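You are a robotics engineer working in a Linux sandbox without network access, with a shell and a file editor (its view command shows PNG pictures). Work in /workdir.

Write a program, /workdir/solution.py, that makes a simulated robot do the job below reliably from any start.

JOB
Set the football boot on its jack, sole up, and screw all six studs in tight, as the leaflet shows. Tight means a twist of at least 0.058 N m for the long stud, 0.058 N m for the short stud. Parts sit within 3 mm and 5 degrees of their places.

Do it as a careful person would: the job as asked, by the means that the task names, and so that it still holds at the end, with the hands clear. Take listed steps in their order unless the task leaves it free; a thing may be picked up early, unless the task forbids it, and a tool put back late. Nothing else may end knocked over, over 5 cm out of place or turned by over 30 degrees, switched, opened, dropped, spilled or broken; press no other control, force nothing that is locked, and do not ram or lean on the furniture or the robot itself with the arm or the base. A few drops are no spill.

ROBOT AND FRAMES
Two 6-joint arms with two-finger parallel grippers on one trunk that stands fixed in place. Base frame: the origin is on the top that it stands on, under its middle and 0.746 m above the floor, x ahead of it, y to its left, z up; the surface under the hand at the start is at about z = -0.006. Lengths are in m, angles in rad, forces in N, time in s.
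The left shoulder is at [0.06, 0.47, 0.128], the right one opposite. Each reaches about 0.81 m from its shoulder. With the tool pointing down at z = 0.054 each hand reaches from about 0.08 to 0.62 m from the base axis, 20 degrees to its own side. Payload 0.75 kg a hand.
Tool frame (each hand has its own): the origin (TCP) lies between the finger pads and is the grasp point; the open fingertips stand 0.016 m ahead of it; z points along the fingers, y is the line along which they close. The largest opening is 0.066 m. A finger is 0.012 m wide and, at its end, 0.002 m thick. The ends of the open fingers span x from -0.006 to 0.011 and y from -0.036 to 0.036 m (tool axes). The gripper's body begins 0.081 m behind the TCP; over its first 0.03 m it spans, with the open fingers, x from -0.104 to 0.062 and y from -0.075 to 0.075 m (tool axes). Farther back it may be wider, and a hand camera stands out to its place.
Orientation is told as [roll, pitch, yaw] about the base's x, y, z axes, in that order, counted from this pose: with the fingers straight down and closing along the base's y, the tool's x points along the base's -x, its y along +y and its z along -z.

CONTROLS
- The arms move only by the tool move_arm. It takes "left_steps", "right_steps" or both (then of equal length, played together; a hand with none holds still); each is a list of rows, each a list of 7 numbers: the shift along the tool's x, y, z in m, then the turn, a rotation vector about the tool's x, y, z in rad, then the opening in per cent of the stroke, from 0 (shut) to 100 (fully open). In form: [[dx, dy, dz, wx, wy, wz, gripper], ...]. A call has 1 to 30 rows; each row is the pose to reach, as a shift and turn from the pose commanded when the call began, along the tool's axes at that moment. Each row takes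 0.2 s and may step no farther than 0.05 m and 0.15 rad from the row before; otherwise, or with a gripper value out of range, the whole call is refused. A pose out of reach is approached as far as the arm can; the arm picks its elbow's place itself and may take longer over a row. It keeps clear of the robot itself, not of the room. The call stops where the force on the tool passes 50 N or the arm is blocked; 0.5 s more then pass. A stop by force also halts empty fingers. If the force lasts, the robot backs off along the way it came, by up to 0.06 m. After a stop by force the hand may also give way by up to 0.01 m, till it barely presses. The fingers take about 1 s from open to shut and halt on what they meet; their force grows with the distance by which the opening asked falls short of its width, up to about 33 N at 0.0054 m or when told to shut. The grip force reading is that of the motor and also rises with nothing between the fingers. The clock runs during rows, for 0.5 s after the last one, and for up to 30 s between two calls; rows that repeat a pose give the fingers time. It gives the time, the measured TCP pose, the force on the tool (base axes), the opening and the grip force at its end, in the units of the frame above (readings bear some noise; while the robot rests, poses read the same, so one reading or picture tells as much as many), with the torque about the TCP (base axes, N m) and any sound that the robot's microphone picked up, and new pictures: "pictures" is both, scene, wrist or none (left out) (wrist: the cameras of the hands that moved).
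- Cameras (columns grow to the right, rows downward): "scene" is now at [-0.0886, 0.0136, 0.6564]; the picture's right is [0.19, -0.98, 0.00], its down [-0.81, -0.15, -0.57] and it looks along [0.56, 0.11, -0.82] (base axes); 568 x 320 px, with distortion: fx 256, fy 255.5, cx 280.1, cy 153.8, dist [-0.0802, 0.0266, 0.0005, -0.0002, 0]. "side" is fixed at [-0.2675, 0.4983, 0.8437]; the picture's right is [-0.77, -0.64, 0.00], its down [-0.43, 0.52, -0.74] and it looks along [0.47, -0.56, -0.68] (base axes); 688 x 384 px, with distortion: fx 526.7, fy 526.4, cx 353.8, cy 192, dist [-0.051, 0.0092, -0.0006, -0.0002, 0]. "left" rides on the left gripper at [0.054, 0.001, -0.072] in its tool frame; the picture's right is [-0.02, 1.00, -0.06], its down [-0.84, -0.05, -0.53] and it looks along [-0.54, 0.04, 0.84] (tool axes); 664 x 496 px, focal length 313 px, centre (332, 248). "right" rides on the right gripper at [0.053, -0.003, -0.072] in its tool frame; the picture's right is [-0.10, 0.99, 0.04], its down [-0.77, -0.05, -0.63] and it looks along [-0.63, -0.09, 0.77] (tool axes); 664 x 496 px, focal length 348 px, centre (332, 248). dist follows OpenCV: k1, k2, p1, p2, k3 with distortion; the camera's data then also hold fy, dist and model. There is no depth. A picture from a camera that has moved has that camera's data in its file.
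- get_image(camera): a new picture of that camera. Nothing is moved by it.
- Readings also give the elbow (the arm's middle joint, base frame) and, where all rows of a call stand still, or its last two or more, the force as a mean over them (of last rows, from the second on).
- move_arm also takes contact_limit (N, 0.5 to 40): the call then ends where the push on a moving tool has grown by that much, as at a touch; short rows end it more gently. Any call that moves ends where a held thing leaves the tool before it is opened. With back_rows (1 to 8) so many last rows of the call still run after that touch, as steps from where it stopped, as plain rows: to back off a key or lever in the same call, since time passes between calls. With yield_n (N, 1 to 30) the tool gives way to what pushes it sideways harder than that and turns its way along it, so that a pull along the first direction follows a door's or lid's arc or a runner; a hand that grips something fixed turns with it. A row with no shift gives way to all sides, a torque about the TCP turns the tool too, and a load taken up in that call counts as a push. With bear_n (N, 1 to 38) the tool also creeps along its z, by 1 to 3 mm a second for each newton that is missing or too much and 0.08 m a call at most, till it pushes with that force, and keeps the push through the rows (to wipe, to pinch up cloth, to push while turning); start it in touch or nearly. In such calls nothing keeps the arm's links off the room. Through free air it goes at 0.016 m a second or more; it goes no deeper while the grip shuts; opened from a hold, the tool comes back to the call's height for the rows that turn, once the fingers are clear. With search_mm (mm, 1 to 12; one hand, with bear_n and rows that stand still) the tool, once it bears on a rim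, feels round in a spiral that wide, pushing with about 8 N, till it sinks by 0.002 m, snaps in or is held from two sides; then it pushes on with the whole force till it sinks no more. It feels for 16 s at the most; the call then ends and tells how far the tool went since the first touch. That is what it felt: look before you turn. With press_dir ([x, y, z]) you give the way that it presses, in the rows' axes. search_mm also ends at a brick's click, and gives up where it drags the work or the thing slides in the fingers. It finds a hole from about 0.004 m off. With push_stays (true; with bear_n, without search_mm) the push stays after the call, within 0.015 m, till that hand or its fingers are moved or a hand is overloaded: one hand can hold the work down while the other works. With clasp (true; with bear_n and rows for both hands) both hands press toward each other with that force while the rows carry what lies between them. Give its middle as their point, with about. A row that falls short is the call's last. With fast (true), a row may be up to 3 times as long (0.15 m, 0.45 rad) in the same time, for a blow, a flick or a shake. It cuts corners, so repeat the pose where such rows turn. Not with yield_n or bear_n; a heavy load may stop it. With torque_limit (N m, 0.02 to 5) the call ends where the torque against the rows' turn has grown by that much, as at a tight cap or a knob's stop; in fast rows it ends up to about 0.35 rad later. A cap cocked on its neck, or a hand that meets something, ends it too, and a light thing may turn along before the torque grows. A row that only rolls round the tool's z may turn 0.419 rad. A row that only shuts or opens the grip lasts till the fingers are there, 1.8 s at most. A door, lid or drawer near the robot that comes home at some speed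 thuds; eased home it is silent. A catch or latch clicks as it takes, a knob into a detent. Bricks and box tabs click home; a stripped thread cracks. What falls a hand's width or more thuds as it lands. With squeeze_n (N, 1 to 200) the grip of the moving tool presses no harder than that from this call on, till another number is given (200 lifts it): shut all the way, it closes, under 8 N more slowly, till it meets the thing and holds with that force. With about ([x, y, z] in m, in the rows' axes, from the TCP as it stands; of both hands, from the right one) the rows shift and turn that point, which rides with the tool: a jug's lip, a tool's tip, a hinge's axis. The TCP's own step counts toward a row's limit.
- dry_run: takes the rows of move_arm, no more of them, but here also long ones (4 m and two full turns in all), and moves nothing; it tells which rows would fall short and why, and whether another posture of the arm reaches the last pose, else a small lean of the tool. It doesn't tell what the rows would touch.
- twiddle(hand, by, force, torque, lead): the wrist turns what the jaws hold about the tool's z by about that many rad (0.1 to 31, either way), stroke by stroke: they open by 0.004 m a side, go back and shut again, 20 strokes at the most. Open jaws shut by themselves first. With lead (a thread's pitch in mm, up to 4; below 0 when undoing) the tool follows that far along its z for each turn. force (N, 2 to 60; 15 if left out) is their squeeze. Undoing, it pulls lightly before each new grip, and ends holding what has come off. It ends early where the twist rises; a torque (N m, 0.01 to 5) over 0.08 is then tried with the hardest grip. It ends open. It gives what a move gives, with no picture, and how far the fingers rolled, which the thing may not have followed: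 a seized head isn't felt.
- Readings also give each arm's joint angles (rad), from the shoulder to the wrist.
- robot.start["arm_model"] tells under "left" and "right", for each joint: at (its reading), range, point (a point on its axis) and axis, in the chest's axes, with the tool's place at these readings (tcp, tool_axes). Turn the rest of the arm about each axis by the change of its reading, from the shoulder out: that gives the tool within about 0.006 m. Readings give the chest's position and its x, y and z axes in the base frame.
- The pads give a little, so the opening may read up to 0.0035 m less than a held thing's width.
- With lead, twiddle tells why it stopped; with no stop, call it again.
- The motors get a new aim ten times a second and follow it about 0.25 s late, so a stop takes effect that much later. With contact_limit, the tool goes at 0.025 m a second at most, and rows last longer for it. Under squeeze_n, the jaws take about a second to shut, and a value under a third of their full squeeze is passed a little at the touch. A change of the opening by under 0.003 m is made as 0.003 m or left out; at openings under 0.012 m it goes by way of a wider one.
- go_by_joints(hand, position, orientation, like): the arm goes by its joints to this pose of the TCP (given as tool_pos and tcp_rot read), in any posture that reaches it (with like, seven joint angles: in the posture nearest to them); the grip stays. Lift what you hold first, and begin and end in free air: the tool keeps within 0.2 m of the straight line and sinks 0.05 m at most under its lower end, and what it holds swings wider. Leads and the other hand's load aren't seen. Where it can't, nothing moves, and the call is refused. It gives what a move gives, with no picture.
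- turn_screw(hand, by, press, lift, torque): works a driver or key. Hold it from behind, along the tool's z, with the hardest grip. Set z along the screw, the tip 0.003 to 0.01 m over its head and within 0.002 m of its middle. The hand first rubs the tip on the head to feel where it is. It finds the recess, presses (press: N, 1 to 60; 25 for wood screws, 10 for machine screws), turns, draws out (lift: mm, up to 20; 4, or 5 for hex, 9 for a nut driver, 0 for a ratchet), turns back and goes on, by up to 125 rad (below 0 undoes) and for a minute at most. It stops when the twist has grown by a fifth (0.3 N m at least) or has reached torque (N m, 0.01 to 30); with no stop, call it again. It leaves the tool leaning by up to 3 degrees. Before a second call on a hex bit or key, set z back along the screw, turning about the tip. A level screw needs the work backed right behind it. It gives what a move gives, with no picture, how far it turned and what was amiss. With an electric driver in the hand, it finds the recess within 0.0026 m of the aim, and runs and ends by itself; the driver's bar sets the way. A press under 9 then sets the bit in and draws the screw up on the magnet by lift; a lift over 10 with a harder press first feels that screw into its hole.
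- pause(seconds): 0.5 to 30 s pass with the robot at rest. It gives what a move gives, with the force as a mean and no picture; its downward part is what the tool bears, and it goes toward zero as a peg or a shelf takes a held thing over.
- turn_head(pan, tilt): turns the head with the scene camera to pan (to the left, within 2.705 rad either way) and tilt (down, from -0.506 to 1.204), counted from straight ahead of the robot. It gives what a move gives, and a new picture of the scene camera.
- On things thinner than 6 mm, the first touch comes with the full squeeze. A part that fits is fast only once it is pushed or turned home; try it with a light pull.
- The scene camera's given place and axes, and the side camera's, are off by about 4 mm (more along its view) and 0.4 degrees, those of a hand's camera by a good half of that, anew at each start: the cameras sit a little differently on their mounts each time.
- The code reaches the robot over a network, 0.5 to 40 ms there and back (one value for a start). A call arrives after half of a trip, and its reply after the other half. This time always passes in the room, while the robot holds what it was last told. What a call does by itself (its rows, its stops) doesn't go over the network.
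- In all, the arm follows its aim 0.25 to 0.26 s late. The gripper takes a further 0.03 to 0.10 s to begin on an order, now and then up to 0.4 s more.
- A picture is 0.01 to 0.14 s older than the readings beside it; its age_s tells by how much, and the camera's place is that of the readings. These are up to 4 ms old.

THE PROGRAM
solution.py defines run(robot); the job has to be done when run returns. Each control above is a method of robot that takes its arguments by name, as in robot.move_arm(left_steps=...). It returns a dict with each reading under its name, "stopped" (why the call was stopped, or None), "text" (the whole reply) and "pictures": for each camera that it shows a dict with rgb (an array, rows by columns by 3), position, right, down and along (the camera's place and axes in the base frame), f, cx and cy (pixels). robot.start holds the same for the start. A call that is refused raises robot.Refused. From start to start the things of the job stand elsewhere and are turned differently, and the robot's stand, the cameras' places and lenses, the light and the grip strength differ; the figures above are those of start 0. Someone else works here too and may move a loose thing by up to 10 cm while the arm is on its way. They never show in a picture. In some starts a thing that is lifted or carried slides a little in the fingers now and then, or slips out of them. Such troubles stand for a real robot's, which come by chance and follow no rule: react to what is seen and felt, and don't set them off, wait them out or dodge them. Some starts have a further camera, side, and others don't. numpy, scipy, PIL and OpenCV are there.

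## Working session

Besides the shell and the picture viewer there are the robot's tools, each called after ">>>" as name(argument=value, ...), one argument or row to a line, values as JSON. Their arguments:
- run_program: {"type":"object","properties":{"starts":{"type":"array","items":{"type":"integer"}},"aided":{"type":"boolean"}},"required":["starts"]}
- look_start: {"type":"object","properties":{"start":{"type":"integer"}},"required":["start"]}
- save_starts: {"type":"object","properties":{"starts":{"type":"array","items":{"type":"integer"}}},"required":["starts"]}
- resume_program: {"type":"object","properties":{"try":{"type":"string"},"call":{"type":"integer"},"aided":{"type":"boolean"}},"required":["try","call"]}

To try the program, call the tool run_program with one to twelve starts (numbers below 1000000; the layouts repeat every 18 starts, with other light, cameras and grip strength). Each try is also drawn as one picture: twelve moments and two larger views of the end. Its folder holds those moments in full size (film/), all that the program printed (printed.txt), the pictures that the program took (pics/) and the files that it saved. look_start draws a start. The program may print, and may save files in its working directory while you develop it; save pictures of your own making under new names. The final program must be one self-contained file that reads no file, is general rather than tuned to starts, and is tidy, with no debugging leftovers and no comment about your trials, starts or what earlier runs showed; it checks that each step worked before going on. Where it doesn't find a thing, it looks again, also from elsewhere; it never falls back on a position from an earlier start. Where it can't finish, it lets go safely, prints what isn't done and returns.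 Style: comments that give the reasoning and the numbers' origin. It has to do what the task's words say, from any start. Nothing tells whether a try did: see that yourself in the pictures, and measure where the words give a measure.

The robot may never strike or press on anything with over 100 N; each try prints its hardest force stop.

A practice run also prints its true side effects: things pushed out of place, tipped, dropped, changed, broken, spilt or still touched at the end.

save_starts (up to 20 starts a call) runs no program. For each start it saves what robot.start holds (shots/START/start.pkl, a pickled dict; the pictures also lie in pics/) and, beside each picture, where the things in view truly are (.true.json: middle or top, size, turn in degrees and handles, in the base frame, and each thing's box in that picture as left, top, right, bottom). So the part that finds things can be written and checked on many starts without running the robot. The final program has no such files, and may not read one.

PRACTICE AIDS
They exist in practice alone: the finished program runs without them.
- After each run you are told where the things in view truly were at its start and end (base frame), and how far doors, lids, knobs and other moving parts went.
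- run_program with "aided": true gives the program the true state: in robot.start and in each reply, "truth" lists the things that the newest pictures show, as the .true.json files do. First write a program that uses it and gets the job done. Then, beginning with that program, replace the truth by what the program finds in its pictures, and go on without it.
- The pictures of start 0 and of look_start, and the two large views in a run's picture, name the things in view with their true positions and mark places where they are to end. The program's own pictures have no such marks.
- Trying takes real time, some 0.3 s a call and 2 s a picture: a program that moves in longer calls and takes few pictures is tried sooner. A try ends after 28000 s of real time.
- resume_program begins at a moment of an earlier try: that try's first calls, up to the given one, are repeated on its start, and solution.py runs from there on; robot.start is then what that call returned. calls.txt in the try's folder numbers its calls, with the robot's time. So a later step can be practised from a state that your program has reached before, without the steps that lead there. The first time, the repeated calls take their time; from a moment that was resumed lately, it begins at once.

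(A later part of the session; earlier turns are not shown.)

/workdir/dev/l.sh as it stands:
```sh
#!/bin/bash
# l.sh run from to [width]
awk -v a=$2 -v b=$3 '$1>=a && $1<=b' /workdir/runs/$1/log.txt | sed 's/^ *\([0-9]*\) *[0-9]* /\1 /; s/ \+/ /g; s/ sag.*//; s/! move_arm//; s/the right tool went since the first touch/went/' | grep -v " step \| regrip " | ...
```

```bash
cd /workdir && cat src/84_fetch.py src/86_screw.py
```

```text
# ------------------------------------------------ finding and fetching studs

KINDS = ["short"] * 4 + ["long"] * 2        # for each socket, in the leaflet's order
ASTRIDE = 0.027                             # the opening round a stud: 5 mm to spare on each side
PUSHING = 0.006                             # makes the two tips one square pusher
HOVER = 0.025
CATCH = 0.25                                # the turn with which the thread takes hold


def make_out(views, place, bench):
    """The stud that best explains these pictures of a place, with its fit and lead."""
    for kind in DOME:
        stud = Stud(kind, shift(place), bench.mm)
        fit, lead = stud.fit_resting(views, bench.ground(place))
        if colour_kind(views[0], stud.place) == kind:
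            return stud, fit, lead
    return stud, 0, 0


def inspect(shop, place):
    """Look closely at a place, from more sides while in doubt; tells if a stud was found."""
    bench, arm = shop.bench, shop.nearest_arm(place)
    views, toward = [], -UP
    for _ in range(3):
        view = shop.look_at(arm, place + ring(0.012, 0.008, 8), (0.13, 0.3), 0.9, toward)
        for known in shop.studs:
            known.hide_in(view, 1)
        if not views:
            place = next((spot for spot in likely_places([view], bench, Solids(shop.things()))
                          if length(spot - place) < 0.02), place)
        views.append(view)
        # Studs fit by 0.8 to 1.7; corners of other things by under 0.7, and in one view only.
        stud, fit, lead = make_out(views, place, bench)
        note("inspect", view.no, stud.kind, fit, stud.place * 1e3, stud, lead)
        if fit < 0.45 or (fit > 0.85 and lead > 0.15 and bench.ground(place) == bench.ground(stud.place)):
            break
        place, toward = stud.place, 0.7 * rot_z(2.1) @ unit((place - view.eye) * [1, 1, 0]) - UP
    if fit > 0.7:
        shop.studs.append(stud)
    return fit > 0.7


def wide_views(shop):
    """Fresh pictures of the whole table: from the head, and from a hand over each part."""
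    for arm in shop.arms:
        arm.park()
    views = [shop.overview()]
    for y in (0.22, 0.03, -0.14, -0.32):
        for x in (0.16, 0.36):
            place = np.array([x, y, shop.bench.table + 0.02]) + RANDOM.uniform(-0.03, 0.03, 3) * [1, 1, 0]
            # Looking aslant toward the jack also shows what lies under the boot.
            toward = RANDOM.uniform(0, 0.7) * unit(shop.bench.jack[:3, 3] - place) - UP
            views.append(shop.look_at(shop.nearest_arm(place), place + ring(0.05, 0, 8), (0.3, 0.42),
                                      0.9, toward))
    return views


def search(shop, places):
    """Inspect these places in turn till all studs are known, or a few were in vain."""
    limit = len(shop.blanks) + 3 + shop.setbacks
    for place in places:
        if len(shop.studs) == len(KINDS) or len(shop.blanks) == limit:
            break
        if all(length(place - stud.place) > 0.012 for stud in shop.studs):
            try:
                found = inspect(shop, place)
            except Trouble:         # no hand gets there for now
                found = False
            shop.blanks += [] if found else [place]


def survey(shop, views):
    """Search the likeliest places in these pictures, first those that were not tried before."""
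    for view, known in itertools.product(views, shop.studs):
        known.hide_in(view, 3)
    search(shop, sorted(likely_places(views, shop.bench, Solids(shop.furniture())),
                        key=lambda place: sum(length(place - blank) < 0.01 for blank in shop.blanks)))


def find_missing(shop):
    search(shop, shop.leads[::-1])
    shop.leads = []
    if len(shop.studs) < len(KINDS):
        survey(shop, wide_views(shop))


def pinch(frame, axes, opening):
    """The tool pose, in a stud's frame, that has it as deep between the fingers as the ground
    lets it: the fingertips stay 1 mm above what the stud lies on."""
    grip = pose(axes) @ shift([-0.003, 0, -0.0105])
    tool = frame @ grip
    tips = carry(tool, np.vstack([finger_points(opening, sign)[:6] for sign in (1, -1)]))
    too_low = frame[2, 3] - (FLAT - 1.2) * MM - tips[:, 2].min()
    return backed(grip, max(0, too_low) / max(0.3, -tool[2, 2]))


def side_grip(frame, slant, lean=0.0, flip=0.0):
    """A pinch across the hexagon, the fingers `slant` off the stem's direction and leaning
    sideways by `lean`. Unless it is flipped, the camera is on the dome's side."""
    sine, cosine = math.sin(slant), math.cos(slant)
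    axes = rot_z(lean) @ axes_from([0, -sine, -cosine], [0, -cosine, sine]) @ rot_z(flip)
    return pinch(frame, axes, ASTRIDE)


def pick_effort(arm, tool, solids, opening=ASTRIDE):
    """What it costs to come down to this pose: more where there is little room."""
    tools = [tool, raised(tool, HOVER)]
    cost = arm.effort(tools, solids, padded(hand_balls(opening), 0.04))
    if cost < math.inf:
        roomy = padded(hand_balls(opening + 0.005), 0.12)
        cost = min(cost + 1, arm.effort([raised(tool, 1.5 * MM)], solids, roomy))
    return cost


def stud_in(shop, socket, spin):
    """The pose of a stud whose tip is just at a socket's mouth."""
    mouth = shop.boot @ shift(SOCKETS[socket] * shop.bench.mm)
    return mouth @ pose(rot_y(math.pi) @ rot_z(spin), TIP * shop.bench.mm * UP)


def peeking(tool):
    """Up and back from a socket, so that the camera sees it over the held stud."""
    return shift(0.024 * UP - 0.027 * unit(tool[:3, 2] * [1, 1, 0])) @ tool


def best_spin(shop, arm, socket, grip, solids):
    """The cost and the side from which a stud in this grip is best brought to a socket."""
    balls, choices = padded(hand_balls(ASTRIDE), 0.12), []
    for spin in np.radians(np.arange(0, 360, 12)):
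        tool, turned = (stud_in(shop, socket, spin - by) @ grip for by in (0, CATCH))
        choices.append((arm.effort([tool, turned, raised(tool, HOVER), peeking(tool)], solids, balls),
                        spin))
    return min(choices)


def direct_plans(shop, stud, sockets):
    """Rows of cost, stud, arm, grip and socket: the ways to take it straight to a socket."""
    solids, plans = Solids(shop.things(but=stud)), []
    for arm, slant in itertools.product(shop.arms, np.radians([30, 40, 47, 55, 63, 72, 80])):
        grips = [(3 * abs(lean), side_grip(stud.frame, slant, lean)) for lean in (0, -0.2, 0.2)]
        cost, grip = min(((extra + pick_effort(arm, stud.frame @ grip, solids), grip)
                          for extra, grip in grips), key=lambda choice: choice[0])
        if cost < math.inf:
            # About 55 degrees shares the turn out well and lets the camera see the stud's tilt.
            # After a setback, chance has a say, so that a way that failed is not just repeated.
            cost += 2 * abs(slant - 0.96) + 0.3 * shop.setbacks * RANDOM.uniform()
            plans += [(cost + best_spin(shop, arm, socket, grip, solids)[0], stud, arm, grip, socket)
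                      for socket in sockets]
    return plans


def any_grips(frame):
    """Rows of extra cost, grip and opening, for merely moving a stud."""
    upright = angle_between(frame[:3, 2], UP)
    grips = [(abs(slant - upright) + 3 * abs(lean), side_grip(frame, slant, lean, flip), ASTRIDE)
             for slant in np.radians(np.arange(30, 151, 15)) for lean in (0, -0.2, 0.2)
             for flip in (0, math.pi)]
    if abs(upright - math.pi / 2) < 0.2:
        # End to end, for a stud that lies along an edge.
        grips += [(1 + abs(lean), pinch(frame, rot_z(lean) @ axes_from([0, -1, 0], [way, 0, 0]), 0.034),
                   0.034) for lean in np.arange(-0.75, 0.8, 0.25) for way in (1, -1)]
    return grips


def pick_stud(shop, stud, arm, grip, opening=ASTRIDE):
    arm.other.park()
    arm.travel(raised(stud.frame @ grip, HOVER), opening)
    view = shop.picture(arm)
    shop.lose(stud)
    before = stud.frame
    fit = stud.find_again(view)
    rival = Stud(stud.kind, stud.frame, stud.mm).fit_resting([view], shop.bench.ground(stud.place))[0]
    frame = stud.frame
    note("pick", view.no, arm.side, stud.kind, fit, (frame - before)[:3, 3] * 1e3, rival, stud)
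    if fit < max(0.45, rival - 0.3):
        raise Trouble(f"a {stud.kind} stud no longer lies as it was seen")
    arm.line(raised(frame @ grip, 0.004), 0.005)
    miss = arm.settle(frame @ grip, inverse(grip)[:3, 3], 0.8 * MM, MM)
    width = arm.grip(0)
    note("gripped", miss * 1e3, width)
    if not 0.012 < width < opening - 0.008:
        arm.grip(opening)
        arm.line(raised(arm.tool, HOVER))
        raise Trouble(f"the fingers did not close on the {stud.kind} stud")
    arm.hold(inverse(grip), stud.balls())
    shop.in_hand = stud
    arm.line(raised(arm.tool, HOVER), 0.006)
    shop.leads.pop()


def free_place(shop, arm, grip, opening):
    """Where a stud in this grip can be laid so that it is easy to fetch later."""
    bench = shop.bench
    solids = Solids(shop.things() + boot_solids(seat_pose(bench), bench.mm))
    places = grid(np.arange(0.12, 0.45, 0.025), np.arange(-0.36, 0.36, 0.025), [0.0]).reshape(-1, 3)
    places[:, 2] = bench.table + FLAT * bench.mm
    around = np.vstack([ring(radius, 0, 12) for radius in (0.01, 0.025, 0.04)])
    for place in sorted(places, key=lambda place: length(place - arm.tool[:3, 3])):
        if solids.distance(place + around).min() < 0.006:
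            continue
        choices = []
        for way in np.radians(np.arange(0, 360, 30)):
            frame = pose(rot_z(way) @ turn([math.pi / 2, 0, 0]), place)
            later = min(max(pick_effort(taker, frame @ side_grip(frame, slant), solids)
                            for slant in (0.82, 1.1)) for taker in shop.arms)
            if later < 0.5:
                choices.append((later + pick_effort(arm, frame @ grip, solids, opening), frame))
        choice = cheapest(choice for choice in choices if choice[0] < 1.6)
        if choice:
            return choice[0]
    raise Trouble("there is no free place to lay a stud")


def lay_down(shop, arm):
    stud, grip, opening = shop.in_hand, inverse(arm.held), arm.width + 0.012
    lying = pose(turn([math.pi / 2, 0, 0]))
    shallow = pinch(lying, grip[:3, :3], opening)
    stud.frame = free_place(shop, arm, shallow, opening)
    tool = max(stud.frame @ grip, stud.frame @ shallow, key=lambda tool: tool[2, 3])
    arm.travel(raised(tool, HOVER))
    arm.line(raised(tool, 0.004), 0.005)
    arm.settle(tool, arm.held[:3, 3], tries=2)
    arm.grip(opening)
    shop.in_hand = None
    shop.leads.append(stud.place)
    arm.line(raised(arm.tool, 0.04), 0.006)
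    find_missing(shop)


def nudge(shop, stud):
    """Push a stud that the fingers cannot get round into the open, with their tips nearly shut."""
    others, everything = Solids(shop.things(but=stud)), Solids(shop.things())
    balls = padded(hand_balls(PUSHING), 0.06) + [0, 0, 0, 1.2 * MM]
    around = np.vstack([ring(radius, 0, 12) for radius in (0.012, 0.02, 0.03)])
    choices = []
    for way in ring(1):
        track = stud.place + np.outer(np.linspace(0, 0.03, 7), way)
        gaps = others.distance(track)
        cramped = np.mean(others.distance(track[-1] + around) < 0.004)
        for _ in range(80 if gaps.min() > gaps[0] - MM else 0):
            height, aside, lean = RANDOM.uniform([-0.006, -0.003, 0], [0.0045, 0.003, 1.1])
            axes = (turn(lean ** 2 * RANDOM.choice(ring(1))) @ axes_from(-UP, way)
                    @ rot_z(RANDOM.integers(4) * math.pi / 2))
            tool = pose(axes, stud.place + height * UP + aside * np.cross(UP, way))
            start, end = (shift(by * way) @ tool @ shift([-0.003, 0, -0.016]) for by in (-0.02, 0.018))
            for arm in shop.arms:
                cost = arm.effort([start, raised(start, HOVER)], everything, balls)
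                if cost < math.inf:
                    cost += arm.effort(straight(start, end, 0.005) + [raised(end, HOVER)], others, balls)
                    choices.append((cost + 8 * cramped + 100 * (height + abs(aside)) + lean ** 2,
                                    arm, start, end, track[-1]))
    choice = cheapest(choices)
    if choice is None:
        return False
    arm, start, end, place = choice
    arm.other.park()
    arm.travel(raised(start, HOVER), PUSHING)
    arm.line(raised(start, 0.004), 0.005)
    arm.settle(start, 0.016 * UP, along=MM)
    shop.lose(stud)
    shop.leads.append(place)
    arm.line(end, 0.003)
    note("nudged", arm.side, (end - start)[:3, 3] * 1e3, (arm.tool - end)[:3, 3] * 1e3, start[:3, 2], stud)
    arm.line(raised(end, HOVER), 0.006)
    find_missing(shop)
    return True


def move_stud(shop, stud):
    """Get a stud that is hard to fetch to where it is easier; tells whether it was reached."""
    solids = Solids(shop.things(but=stud))
    choice = cheapest((extra + pick_effort(arm, stud.frame @ grip, solids, opening), arm, grip, opening)
                      for extra, grip, opening in any_grips(stud.frame) for arm in shop.arms)
    if choice is None:
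        return nudge(shop, stud)
    pick_stud(shop, stud, *choice)
    lay_down(shop, choice[0])
    return True


def is_handy(shop, stud):
    """Whether it can be taken with ease to any of its sockets once the boot is on the jack."""
    standing, shop.boot = shop.boot, seat_pose(shop.bench)
    sockets = {socket for socket, kind in enumerate(KINDS) if kind == stud.kind}
    reached = {plan[-1] for plan in direct_plans(shop, stud, sockets) if plan[0] < 2.5}
    shop.boot = standing
    return reached == sockets


# ------------------------------------------------------- screwing a stud in

TIGHT = 0.058               # N m, as the job asks
PITCH = 1.0                 # mm a turn
STROKE = 5 * math.pi / 3    # five flats, so that the fingers meet flats again after going back
SPINNING = 0.024            # the opening that clears the corners


def see_socket(shop, view, socket, more=(), **options):
    """Follow the boot, which has some play on its jack; gives where the socket's mouth is."""
    hiding = Solids(shop.bench.solids() + [stud.solid() for stud in [*shop.studs, *more]])
    boot, fit = track_sole(view, shop.boot, shop.bench.mm, hiding, **options)
    note("socket", view.no, fit, (carry(boot, SOCKETS[socket] * shop.bench.mm) - carry(shop.boot, SOCKETS[socket] * shop.bench.mm)) * 1e3)
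    if fit < 0.3:
        shop.seated = False
        raise Trouble("the sole is not to be seen where it should be")
    return boot, carry(boot, SOCKETS[socket] * shop.bench.mm)


def see_held_stud(stud, arm, view):
    """The stud may have slid or pivoted; the fingers only keep it midway between them."""
    frame = view.tool @ arm.held
    sight = axes_from(frame[:3, 3] - view.eye, view.tool[:3, 1])
    shifts = [[0.4 * MM], [1.3 * MM], [1.5 * MM]] * sight.T
    turns = np.array([0.15 * frame[:3, 2], 0.08 * view.tool[:3, 1]])

    def best_from(start, shifts, turns):
        return max((stud.refine(view, start @ pose(rot_z(spin)), shifts, turns)
                    for spin in (-0.3, 0, 0, 0.3)), key=lambda result: result[1])

    # A slide away from the camera shows only in its size, and a tilt hardly at all, as it is
    # seen nearly end on. So each has to earn its place.
    stud.frame, fit = best_from(frame, shifts[:2], turns[:1])
    slid, better = best_from(shift(4.5 * MM * sight[:, 2]) @ frame, shifts, turns[:1])
    note("in hand", view.no, fit, better, (slid - frame)[:3, 3] @ sight * 1e3, stud)
    if better > fit + 0.03 and (slid - frame)[:3, 3] @ sight[:, 2] > 2 * MM:
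        stud.frame, fit = slid, better
    pivoted, better = stud.refine(view, stud.frame, shifts[:2], turns)
    if better > fit + 0.03:
        stud.frame = pivoted
    note("  so", fit, better, (stud.frame - frame)[:3, 3] @ sight * 1e3, turn_of(inverse(frame) @ stud.frame))
    arm.hold(inverse(view.tool) @ stud.frame, stud.balls())


def tip_to_mouth(shop, arm, socket, **options):
    """From the held stud's tip to the socket's mouth; and the direction that they are seen in."""
    stud, view = shop.in_hand, shop.picture(arm)
    see_held_stud(stud, arm, view)
    mouth = see_socket(shop, view, socket, [stud], **options)[1]
    return mouth - carry(stud.frame, TIP * stud.mm * UP), unit(mouth - view.eye)


def is_caught(shop, arm, socket):
    """A caught stud is seen on its socket's axis. In doubt, a short pull takes the boot along."""
    pressing, tool = arm.command, arm.tool
    before, sight = tip_to_mouth(shop, arm, socket)
    note("caught?", before @ axes_from(sight, UP) * 1e3, before * 1e3)
    if length(np.cross(before, sight)) < 1.5 * MM:
        return True
    for pull in (0.005, 0.008, 0.011):      # friction may swallow the first millimetres
        if arm.tool[2, 3] < tool[2, 3] + 0.0035:
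            arm.line(raised(tool, pull), 0.002, free=False)
    parted = length(tip_to_mouth(shop, arm, socket, depth=3 * MM)[0] - before)
    note("pulled", parted * 1e3, (arm.tool - tool)[:3, 3] * 1e3)
    if parted < 2.5 * MM:
        arm.send([pressing] * 2)
    elif before[2] < -2 * MM:
        # The tip was bearing on the boss, so it lies farther along the line of sight than thought.
        farther = shift(sight @ tool[:3, :3] * before[2] / sight[2])
        arm.hold(farther @ arm.held, shop.in_hand.balls())
    return parted < 2.5 * MM


def start_stud(shop, arm, socket):
    """Stand the held stud in a socket, turn it till the thread has caught it, and let go."""
    stud, solids = shop.in_hand, Solids(shop.things())
    # The socket's lead-in takes a tip that is a millimetre or two off; later tries go round.
    for aside in np.vstack([np.zeros((2, 3)), ring(1.5 * MM, 0, 3)]):
        cost, spin = best_spin(shop, arm, socket, inverse(arm.held), solids)
        if cost == math.inf:
            break
        arm.travel(peeking(arm.placing(stud_in(shop, socket, spin))))
        view = shop.picture(arm)
        see_held_stud(stud, arm, view)
        shop.boot, mouth = see_socket(shop, view, socket, [stud])
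        spin = min(spin + np.arange(-0.6, 0.61, 0.05), key=lambda spin: length(
            turn_of(inverse(stud.frame) @ stud_in(shop, socket, spin))))
        tool = shift(aside) @ arm.placing(stud_in(shop, socket, spin))
        tip = carry(arm.held, TIP * stud.mm * UP)
        arm.line(raised(tool, 0.016), 0.008)
        arm.line(raised(tool, 0.007), 0.003)
        miss = arm.settle(raised(tool, 0.004), tip, 0.6 * MM, MM)
        # Straight down from the pose that was reached, so that no joint has to turn back. The
        # mouth's height is known to 2 mm; the soft arm turns the rest into a few newtons.
        down = raised(arm.tool, miss[2] - 0.009)
        turned = pose(rot_z(-CATCH), mouth) @ shift(-mouth) @ down
        caught = True       # in doubt, let go: a caught stud would lift the boot off its jack
        try:
            arm.line(down, 0.0015, free=False)
            note("down", miss * 1e3, (carry(arm.tool, tip) - mouth) * 1e3, arm)
            arm.through(straight(down, turned, 1, 0.04), free=False)
            caught = is_caught(shop, arm, socket)
        finally:
            if caught:
                stud.frame, stud.socket = stud_in(shop, socket, spin - CATCH), socket
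                shop.studs.append(stud)
                shop.in_hand = None
                arm.grip(ASTRIDE)
                arm.line(raised(backed(arm.tool, 0.01), 0.02), 0.006)
        if caught:
            return
        arm.through(straight(arm.tool, tool, 1, 0.04), free=False)
        arm.line(raised(tool, HOVER), 0.006, free=False)
    raise Trouble(f"the thread does not catch the {stud.kind} stud")


def at_roll(arm, tool, angle):
    """The same tool pose, but with the last joint at this angle."""
    return tool @ pose(rot_z(angle - joints_for(arm.side, tool)[5]))


def over(stud, height):
    """The tool along a standing stud with its fingertips at this height over the stud's middle."""
    return stud.frame @ pose(np.diag([1.0, -1, -1]), (height + 0.016) * UP)


def turning_arm(shop, stud):
    solids, balls = Solids(shop.furniture()), padded(hand_balls(SPINNING), 0.05)
    choice = cheapest((arm.effort([at_roll(arm, over(stud, height), angle) for height in (0, 0.02)
                                   for angle in np.linspace(-2.3, 2.3, 7)], solids, balls)
                       + length(arm.tool[:3, 3] - stud.place), arm) for arm in shop.arms)
    if choice is None:
        raise Trouble("neither hand has room to turn over a stud")
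    choice[0].other.park()
    return choice[0]


def from_both_sides(shop, stud, arm):
    first = 0.6 if arm.q[5] > -1 else -2.4
    arm.travel(at_roll(arm, over(stud, DOME[stud.kind][1] * stud.mm + 0.008), first), OPEN)
    view = shop.picture(arm)
    arm.roll(-3 if first > 0 else 3)
    return view, shop.picture(arm)


def see_standing_stud(shop, stud, views):
    """Measure the stud in two opposite views; gives the gap that is left under its flange."""
    boots, mouths = zip(*(see_socket(shop, view, stud.socket) for view in views))
    mouth = np.mean(mouths, 0)
    shop.boot = shift(mouth - mouths[1]) @ boots[1]
    for view, seen in zip(views, mouths):       # so that the cameras' errors cancel
        view.camera = shift(mouth - seen) @ view.camera
    insert = shop.boot @ shift(SOCKETS[stud.socket] * stud.mm)
    # An empty insert's rim fits by 0.8; with a stud over it, by 0.3 at the most.
    if find_shape(views[0], insert, outline(ring(INSERT * stud.mm), 0.6 * MM), 2)[1] > 0.55:
        shop.studs.remove(stud)
        raise Trouble(f"the {stud.kind} stud has fallen out of its socket")
    trials = []
    for spin in np.radians(np.arange(0, 60, 10)):
        for sunk in np.arange(-1, 7, 1.5) * MM:
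            frame = raised(stud_in(shop, stud.socket, spin), -sunk)
            trials.append((sum(stud.scorer(view, frame, MM)(frame[None])[0] for view in views), frame))
    fits = max(([stud.refine(view, frame, 0.6 * MM * LEVEL, 0.08 * UP[None]) for view in views]
                for _, frame in sorted(trials, key=lambda trial: trial[0])[-3:]),
               key=lambda pair: pair[0][1] + pair[1][1])
    stud.frame = pose(between(fits[0][0], fits[1][0], 0.5)[:3, :3],
                      crossing(views, [frame[:3, 3] for frame, _ in fits]))
    gap = stud.place[2] + FOOT * stud.mm - mouth[2]
    note("standing", views[0].no, fits[0][1], fits[1][1], (stud.place - mouth) * 1e3, "gap", gap * 1e3, turn_of(inverse(fits[0][0]) @ fits[1][0])[2], stud)
    if fits[0][1] + fits[1][1] < 0.4:
        shop.lose(stud)
        raise Trouble(f"the {stud.kind} stud does not stand in its socket")
    return gap


def check_hold(arm):
    # The hexagon reads 13 to 16.5 mm between the pads, the boss under it 17.4 and more.
    if arm.reply["stopped"] or not 0.012 < arm.width < 0.0172:
        raise Trouble("the fingers have no hold on the standing stud")


def regrip(arm, tool, squeeze):
    """Open, roll back by whole flats, make good the arm's drift and shut again."""
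    if not arm.opening:
        arm.grip(SPINNING)
        arm.roll(-math.floor((arm.q[5] + STROKE / 2 + 0.1) / (math.pi / 3)) * math.pi / 3)
    miss = arm.settle(at_roll(arm, tool, arm.q[5]), 0.012 * UP, 1.2 * MM, MM, 3)
    arm.grip(0, squeeze)
    note("regrip", miss * 1e3, (arm.tool - tool)[:3, 3] * 1e3, arm)
    check_hold(arm)


def turn_stud(stud, arm, by):
    """Turn it on by this angle; gives the twist that is read at the end."""
    stud.turns += by / (2 * math.pi)
    arm.roll(by)
    check_hold(arm)
    return arm.twist()


def run_down(stud, arm, tool, turns):
    """Spin a stud in by whole strokes, with a light grip."""
    goal = stud.turns + turns
    while stud.turns < goal - 0.1:
        regrip(arm, tool, 10)
        turn_stud(stud, arm, min(2 * math.pi * (goal - stud.turns), STROKE / 2 - arm.q[5]))


def pull_tight(stud, arm, tool):
    """Turn in small steps till the stud has stopped and holds the twist that is asked.

    The twist counts from that of the free steps, which is the joint's friction. Fingertips that
    rub on the boss add up to 0.18 N m more. But only a stud that has stopped prises the fingers
    apart, which takes 0.14 N m at the least: 20 N on corners that are 7 mm off line.
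    """
    for _ in range(6):
        regrip(arm, tool, 20)
        narrowest, stiff = arm.width, False
        while arm.q[5] < STROKE / 2 - 0.2:
            friction = np.median(arm.free_twists)
            # Half a radian past the stop, the fingers would walk off the hexagon.
            twist = turn_stud(stud, arm, 0.06 if stiff else 0.2) - friction
            note("  step", int(stiff), "%.1f %.2f" % (arm.width * 1e3, arm.twist()))
            narrowest = min(narrowest, arm.width)
            needed = TIGHT if arm.width > narrowest + 0.45 * MM else TIGHT + 0.18
            if twist > needed:
                # One reading is good to 0.025 N m only.
                twist = np.mean([turn_stud(stud, arm, 0.01) for _ in range(3)]) - friction
                note("  readings", twist, needed, friction, stud.turns)
                if twist > needed + 0.03:
                    return
            stiff = twist > 0.08 or needed == TIGHT
            arm.free_twists += [] if stiff else [twist + friction]
    raise Trouble(f"a {stud.kind} stud turns without getting tight")


def tighten(shop, stud):
    arm = turning_arm(shop, stud)
    gap = see_standing_stud(shop, stud, from_both_sides(shop, stud, arm))
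    # The fingertips stay 3 mm over the boss, and the hexagon sinks between them.
    tool = over(stud, FOOT * stud.mm - gap + 3 * MM)
    roll = (joints_for(arm.side, tool)[5] + STROKE / 2) % (math.pi / 3) - STROKE / 2
    tool = at_roll(arm, tool, roll)
    arm.opening = SPINNING
    arm.roll(roll - arm.q[5])
    arm.settle(raised(tool, gap + 0.02), 0.012 * UP, along=4 * MM)
    arm.line(raised(tool, 0.002), 0.005)
    # Whole strokes must end short of the seat. The gap may read a millimetre too wide, but all
    # studs of a set take the same number of turns, to within a third of one.
    turns = [other.turns - stud.turns - 0.5 for other in shop.studs if other.tight]
    try:
        run_down(stud, arm, tool, min(turns + [gap / stud.mm / PITCH - (0.6 if turns else 1.5)]))
        pull_tight(stud, arm, tool)
    finally:
        arm.grip(ASTRIDE)
        arm.line(raised(arm.tool, HOVER), 0.006)
    gap = see_standing_stud(shop, stud, from_both_sides(shop, stud, arm))
    if gap > 1.6 * MM:
        raise Trouble(f"a {stud.kind} stud binds {gap / MM:.1f} mm above its seat")
    stud.tight = True
    note("TIGHT", stud.kind, stud.socket, stud.turns)


def fit_stud(shop, kind):
    """Get one more stud of this kind in tight, going on from wherever it is."""
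    if not shop.seated:
        mount_boot(shop)
    while not any(stud.socket is not None and not stud.tight for stud in shop.studs):
        loose = [stud for stud in shop.studs if stud.kind == kind and stud.socket is None]
        if not loose:
            find_missing(shop)
            loose = [stud for stud in shop.studs if stud.kind == kind and stud.socket is None]
        empty = [socket for socket, wanted in enumerate(KINDS)
                 if wanted == kind and all(stud.socket != socket for stud in shop.studs)]
        plan = cheapest(plan for stud in loose for plan in direct_plans(shop, stud, empty))
        if plan:
            stud, arm, grip, socket = plan
            note("plan", arm.side, socket, "slant", math.degrees(math.acos(-grip[2, 2])))
            pick_stud(shop, stud, arm, grip)
            start_stud(shop, arm, socket)
        elif any(move_stud(shop, stud) for stud in loose):
            raise Trouble(f"a {kind} stud had to be laid elsewhere first")
        else:
            raise Trouble(f"no {kind} stud lies within reach")
    checkpoint(shop, "started")
    tighten(shop, next(stud for stud in shop.studs if stud.socket is not None and not stud.tight))
```

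```bash
cd /workdir && cat src/90_run.py; dev/l.sh 030_start47 60 420 170
```

```text
# ------------------------------------------------------------------ the job

def clear_jack(shop):
    """Lay out the studs that the boot would cover, or that lie awkwardly."""
    find_missing(shop)
    settled = []
    for _ in range(20):
        stud = next((stud for stud in shop.studs if stud not in settled), None)
        if stud is None:
            break
        if is_handy(shop, stud) or not move_stud(shop, stud):
            settled.append(stud)


def take_stock(shop):
    """After a mishap: fingers that meet have lost their load; a stud still held is laid down."""
    for arm in shop.arms:
        if not arm.opening and arm.grip(0) < 0.003:
            arm.grip(ASTRIDE)
            shop.in_hand = None
        if shop.in_hand and arm.held is not None:
            lay_down(shop, arm)


def keep_trying(shop, step, *arguments, tries=8):
    for count in range(tries):
        shop.setbacks = count
        try:
            take_stock(shop)
            return step(shop, *arguments)
        except (Trouble, shop.robot.Refused) as trouble:
            note("TROUBLE", trouble)
            reason = trouble
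    raise Trouble(reason)


def work(shop):
    if not shop.seated:
        keep_trying(shop, clear_jack)
        checkpoint(shop, "cleared")
        keep_trying(shop, mount_boot)
    for kind in KINDS[sum(stud.tight for stud in shop.studs):]:
        checkpoint(shop, "next stud")
        keep_trying(shop, fit_stud, kind)
    keep_trying(shop, mount_boot)       # a last look that the work has not shifted it


def withdraw(shop, arm):
    """Set down on the table what the hand may still hold, and take it out of the way."""
    if arm.held is not None:
        solids, balls = Solids(shop.things()), np.vstack([hand_balls(OPEN), arm.load])
        height = shop.bench.table + np.max(balls[:, 2] + balls[:, 3]) + MM
        rows = grid(np.arange(0.1, 0.45, 0.04), np.arange(-0.5, 0.5, 0.04), range(6)).reshape(-1, 3)
        choice = cheapest((length(tool - arm.tool) + arm.effort([tool, raised(tool, 0.05)], solids, balls),
                           tool) for tool in flat_poses(rows, height) @ pose(rot_y(math.pi)))
        if choice is None:
            raise Trouble("there is no free place on the table")
        arm.travel(raised(choice[0], 0.05))
        arm.line(choice[0], 0.005, free=False)
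        arm.grip(OPEN)
        arm.line(raised(arm.tool, 0.08))
    arm.park()


def run(robot):
    shop = Workshop(robot)
    try:
        survey(shop, keep_trying(shop, Workshop.get_bearings, tries=3))
        checkpoint(shop, "surveyed")
        work(shop)
        print("Done: the boot sits on its jack and all six studs are tight.")
    except Trouble as trouble:
        print(f"Not done, because {trouble}: the boot is {'' if shop.seated else 'not '}on its jack, "
              f"and {len(KINDS) - sum(stud.tight for stud in shop.studs)} studs are not tight.")
    for arm in sorted(shop.arms, key=lambda arm: arm.held is not None):
        try:
            keep_trying(shop, withdraw, arm, tries=3)
        except Trouble as trouble:
            print(f"The {arm.side} hand is not clear, because {trouble}.")
68 inspect 22 long 1.351 [141.65 113.68 -3.36] est y29 t89 | truth ('long ', [0.141, 0.114, -0.001], 30.0, 90) 0.674
72 pick 23 right long 1.357 [ 0.51 -0.37 -0.39] 1.125 est y156 t89 | truth ('long ', [0.336, -0.125, -0.001], 157.0, 90)
76 gripped [0.09 0.18 0.81] 0.015
85 inspect 24 long 1.152 [394.68 16.72 -3.36] est y89 t89 | truth ('long ', [0.392, 0.017, -0.001], 90.0, 90) 0.575
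94 nudged right [-37.42 6.6 0. ] [3.29 1.84 1.54] [-0.08 0.45 -0.89] est y-151 t89 | truth ('short', [0.222, -0.085, 0.008], 178.0, 90)
99 inspect 25 short 1.270 [223.47 -83.58 6.02] est y172 t89 | truth ('short', [0.222, -0.084, 0.008], 174.0, 90) 0.485
103 pick 26 left short 1.373 [-1.97 -0.56 0.74] 1.493 est y53 t89 | truth ('short', [0.155, 0.024, -0.001], 52.0, 90)
106 gripped [ 0.37 0.64 -0.6 ] 0.015
117 inspect 27 short 1.578 [194.72 139.81 -3.36] est y179 t89 | truth ('short', [0.195, 0.14, -0.001], 179.0, 90) 0.465
122 pick 28 right short 1.447 [-0.23 0.15 -0.42] 1.335 est y173 t89 | truth ('short', [0.222, -0.084, 0.008], 174.0, 90)
126 gripped [-0.04 0.05 0.59] 0.015
128  ['stopped in row 9 (right hand): the force on the tool passed its limit at 50 N (the readings are from after the'] ('right', [0.1998, -0.066, 0.0619], [1.593, 0.415,
128 TROUBLE the right arm was stopped in row 9 (right hand): the force on the tool passed its limit at 50 N (the readings are from after the stop); the commanded pose is 
130  ['stopped in row 6 (right hand): the force on the tool passed its limit at 52 N (the readings are from after the'] ('right', [0.2003, -0.0665, 0.0616], [1.592, 0.368
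130 TROUBLE the right arm was stopped in row 6 (right hand): the force on the tool passed its limit at 52 N (the readings are from after the stop); the commanded pose is 
140 inspect 29 short 1.697 [ 145.02 -111.56 -3.36] est y-148 t89 | truth ('short', [0.144, -0.111, -0.001], -149.0, 90) 0.744
140 checkpoint 140 cleared
143 boot 0.967 0.006
145 boot close 0.853 0.000
154 passing [4.66 3.56 1.47] [0. 0. 0.]
157 nearer 0.713 [-0.42 -0.07 -0.39]
167 held 0.326 [-0.69 -0.25 0.01] [-0.01 0. -0. ]
170 held 0.347 [ 0.7 -0.03 0.01] [ 0. -0. 0.]
172 held 0.343 [-0.07 -0.24 -0.21] [-0. -0. -0.]
176  ['went: [0.0011, 0.0, -0.0005]']
177 held 0.355 [-0.06 0.07 0.15] [0. 0.03 0. ]
177 searched [-0.63 -1.9 1.22] [0.2 0.94 0.34]
181 seated 38 0.705 [-1.08 -1.42 1.54] [ 0. 0.01 -0.01]
181 checkpoint 181 next stud
181 plan right 3 slant 55.000
185 pick 39 right short 0.131 [-2.69 -0.52 -0.79] 0.247 est y120 t89 | truth ('short', [0.341, -0.285, -0.001], 111.0, 90)
185 TROUBLE a short stud no longer lies as it was seen
185 plan left 3 slant 55.000
189 pick 40 left short 1.474 [ 0.36 -0.04 0.49] 1.515 est y178 t89 | truth ('short', [0.195, 0.14, -0.001], 179.0, 90)
194 gripped [ 0.48 0.27 -0.57] 0.015
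197 in hand 41 0.337 0.338 [-0.11 0.03 0.74] est y-26 t0 | truth ('short', [0.286, -0.018, 0.129], 65.0, 1)
197 so 0.337 0.375 [ 0.07 -0.26 -0.01] [-0.07 -0. -0.04]
197 socket 41 0.669 [-1.39 -0.99 1.89]
205 down [-0.5 0.97 1.49] [ 0.21 -1.13 -0.12] w15.0 g33 F[-0.3 0.5 5.7] T[0.06 0.22 0.1 ]
207 in hand 42 0.365 0.374 [-0.31 0.65 -0.58] est y-37 t0 | truth ('short', [0.276, -0.04, 0.107], 53.0, 0)
207 so 0.365 0.359 [-0.37 0.66 0. ] [ 0. -0. 0.08]
207 socket 42 0.656 [ 0.12 -0.31 -0.19]
207 caught? [ 0.4 0.51 -0.14] [-0.6 0.1 0.26]
209 checkpoint 209 started
215 socket 43 0.748 [ 2.36 0.5 -1.63]
215 socket 44 0.597 [ 1.24 0.83 -1.6 ]
215 standing 43 0.535 0.529 [0.28 0.28 8.9 ] gap 3.633 -0.014 est y82 t0 | truth ('short', [0.276, -0.04, 0.107], 53.0, 0)
328 readings 0.310 0.238 0.101 4.655
335 socket 45 0.626 [-3.08 0.72 -0.02]
335 socket 46 0.735 [-2. 0.57 0.03]
335 standing 45 0.543 0.456 [0.18 0.07 4.55] gap -0.715 -0.007 est y91 t0 | truth ('short', [0.273, -0.04, 0.102], -177.0, 0)
335 TIGHT short 3 4.655
335 checkpoint 335 next stud
335 plan right 1 slant 55.000
338 pick 47 right short 1.483 [ 0.31 -0.4 0.32] 1.408 est y-176 t89 | truth ('short', [0.106, -0.209, -0.001], -177.0, 90)
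345 gripped [-1.6 0.54 -0.12] 0.015
348 in hand 48 0.347 0.370 [-0.53 -0.32 -1.4 ] est y-122 t0 | truth ('short', [0.288, -0.097, 0.127], -34.0, 1)
348 so 0.347 0.366 [-0.47 -0.23 -0.02] [-0. -0. 0.01]
348 socket 48 0.613 [-0.19 -0.19 0.46]
355 down [0.37 0.08 0.38] [ 1. 0.71 -2.65] w14.8 g33 F[0.2 0.4 2.9] T[-0.14 0.02 -0.02]
357 in hand 49 0.319 0.377 [-0.24 0.01 -2.93] est y-137 t0 | truth ('short', [0.265, -0.082, 0.107], -49.0, 0)
357 so 0.319 0.339 [-0.27 0.19 -0. ] [-0. -0. -0.02]
357 socket 49 0.637 [1.49 0.52 0.05]
357 caught? [ 1.18 -0.27 -2.37] [-0.15 -0.24 2.65]
359 checkpoint 359 started
364 socket 50 0.713 [ 2.58 0.08 -0.31]
364 socket 51 0.619 [ 1.46 0.43 -0.34]
364 standing 50 0.519 0.483 [0.29 0. 9.06] gap 3.794 0.001 est y100 t0 | truth ('short', [0.266, -0.082, 0.106], -49.0, 0)
```

```bash
cd /workdir && dev/l.sh 030_start47 420 700 190 | head -40; cat runs/030_start47/printed.txt | tail -5; ls runs/030_start47 | head -30; ls runs/030_start47/film
```

```text
443 readings 0.320 0.058 0.098 4.673
450 socket 52 0.693 [-2.02 -0.4 0.11]
450 socket 53 0.669 [-3.03 -0. -0.33]
450 standing 52 0.539 0.511 [0.24 0.06 4.58] gap -0.688 -0.005 est y109 t0 | truth ('short', [0.263, -0.082, 0.102], 80.0, 0)
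450 TIGHT short 1 4.673
450 checkpoint 450 next stud
450 plan right 2 slant 55.000
454 pick 54 right short 1.503 [0.36 0.22 0.48] 1.585 est y-149 t89 | truth ('short', [0.144, -0.111, -0.001], -149.0, 90)
457 gripped [ 0.47 -0.36 0.05] 0.015
461 in hand 55 0.410 0.403 [-0.05 0.29 0.61] est y118 t0 | truth ('short', [0.208, -0.047, 0.128], -152.0, 1)
461 so 0.410 0.419 [-0.07 0.27 0. ] [-0. -0. 0.01]
461 socket 55 0.660 [ 1.26 0.6 -0.17]
467 down [-0.65 -0.04 0.59] [1.45 2.4 1.11] w14.8 g33 F[0.5 2. 6.3] T[-0.08 -0.08 -0.03]
469 in hand 56 0.391 0.390 [ 0.07 -0.06 0.1 ] est y103 t0 | truth ('short', [0.237, -0.032, 0.108], -167.0, 1)
469 so 0.391 0.395 [ 0.04 -0.06 0. ] [-0. 0. -0.]
469 socket 56 0.671 [-0.93 -0.54 0.57]
469 caught? [-3.53 1.83 -1.1 ] [-3.02 -2.75 -0.52]
471 in hand 57 0.383 0.387 [-0.14 0.26 0.99] est y102 t1 | truth ('short', [0.238, -0.032, 0.113], -166.0, 2)
471 so 0.383 0.388 [-0.14 0.23 -0. ] [ 0. 0. -0.02]
471 socket 57 0.670 [-0.81 -0.44 -0. ]
471 pulled 5.380 [0.6 0.2 4.86]
475 in hand 58 0.409 0.413 [ 0.28 -0. 0.94] est y120 t0 | truth ('short', [0.212, -0.047, 0.132], -149.0, 1)
475 so 0.409 0.417 [ 0.28 -0. 0. ] [-0. 0. 0.05]
475 socket 58 0.658 [ 1.08 -0.43 0.05]
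481 down [-0.37 -0.5 0.27] [1.57 3.07 1.13] w14.8 g33 F[-0.3 0.3 8. ] T[-0.05 -0.1 -0.1 ]
483 in hand 59 0.377 0.384 [-0.08 0.04 0.72] est y106 t0 | truth ('short', [0.238, -0.032, 0.108], -163.0, 1)
483 so 0.377 0.379 [-0.1 0.05 -0. ] [-0. 0. -0.01]
483 socket 59 0.680 [-1.09 -0.46 0.32]
483 caught? [-3.27 2.46 -0.66] [-2.39 -3.29 -0.79]
485 in hand 60 0.396 0.397 [-0.12 0.01 0.35] est y106 t0 | truth ('short', [0.238, -0.032, 0.112], -163.0, 1)
485 so 0.396 0.396 [-0.13 0.03 -0.03] [ 0. -0. 0.]
485 socket 60 0.687 [-0.82 -0.48 0.25]
485 pulled 4.174 [ 0.37 -0.2 4.07]
489 in hand 61 0.409 0.409 [-0.16 0.42 0.01] est y127 t0 | truth ('short', [0.212, -0.047, 0.13], -143.0, 0)
489 so 0.409 0.405 [-0.17 0.43 0. ] [-0. 0. 0.16]
489 socket 61 0.059 [ 6.7 -6.77 3.16]
489 TROUBLE the sole is not to be seen where it should be
491  ['heard: thud'] ('right', [0.1755, -0.0331, 0.1132], [1.613, 0.187, 0.0, 1.974, -1.079, 0.864, 0.36])
499 inspect 62 short 1.617 [ 145.07 -113.04 -3.36] est y-149 t89 | truth ('short', [0.144, -0.113, -0.001], -150.0, 90) 0.662
501 inspect 63 long 0.254 [ 359.04 -238.01 -3.36] est y80 t89 | truth ('short', [0.341, -0.285, -0.001], 111.0, 90) 0.020
Not done, because the boot is not to be seen standing on the table: the boot is not on its jack, and 4 studs are not tight.
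calls.txt
cp140.pkl
cp181.pkl
cp209.pkl
cp335.pkl
cp359.pkl
cp450.pkl
cp49.pkl
film
film.png
log.txt
pics
printed.txt
solution.py
state.pkl
v000.png
v001.png
v002.png
v003.png
v004.png
v005.png
v006.png
v007.png
v008.png
v009.png
v010.png
v011.png
v012.png
v013.png
v014.png
00_0s.png
01_59s.png
02_153s.png
03_240s.png
04_386s.png
05_610s.png
06_922s.png
07_966s.png
08_1010s.png
09_1055s.png
10_1108s.png
11_1151s.png
```

```bash
cd /workdir && sed -n '483,494p' runs/030_start47/calls.txt | cut -c1-250; cat dev/m.py; cd dev; python3 m.py v.png 3 0.7 ../runs/030_start47/v05{8,9}.png ../runs/030_start47/v06{0,1}.png ../runs/030_start47/film/07* ../runs/030_start47/v028.png
```

```text
483 836.2 s get_image
484 837.8 s move_arm
485 837.9 s get_image
486 840.2 s move_arm
487 841.8 s move_arm
488 843.1 s move_arm
489 843.2 s get_image
490 844.3 s move_arm
491 851.1 s move_arm
492 855.9 s move_arm
493 857.8 s move_arm
494 858.8 s move_arm
#!/usr/bin/env python3
# montage: m.py out cols scale files...
import sys,cv2,numpy as np,os
out,cols,sc=sys.argv[1],int(sys.argv[2]),float(sys.argv[3])
ims=[]
for f in sys.argv[4:]:
    crop=None
    if '@' in f: f,c=f.split('@'); crop=[int(x) for x in c.split(',')]
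    im=cv2.imread(f)
    if crop: im=im[crop[1]:crop[3],crop[0]:crop[2]]
    im=cv2.resize(im,None,fx=sc,fy=sc,interpolation=cv2.INTER_AREA if sc<1 else cv2.INTER_CUBIC)
    cv2.putText(im,os.path.basename(f)[:-4],(4,14),0,0.5,(0,255,255),1)
    ims.append(im)
h=max(i.shape[0] for i in ims); w=max(i.shape[1] for i in ims)
rows=(len(ims)+cols-1)//cols
M=np.zeros((rows*h,cols*w,3),np.uint8)
for k,i in enumerate(ims): M[k//cols*h:k//cols*h+i.shape[0],k%cols*w:k%cols*w+i.shape[1]]=i
cv2.imwrite(out,M)
```

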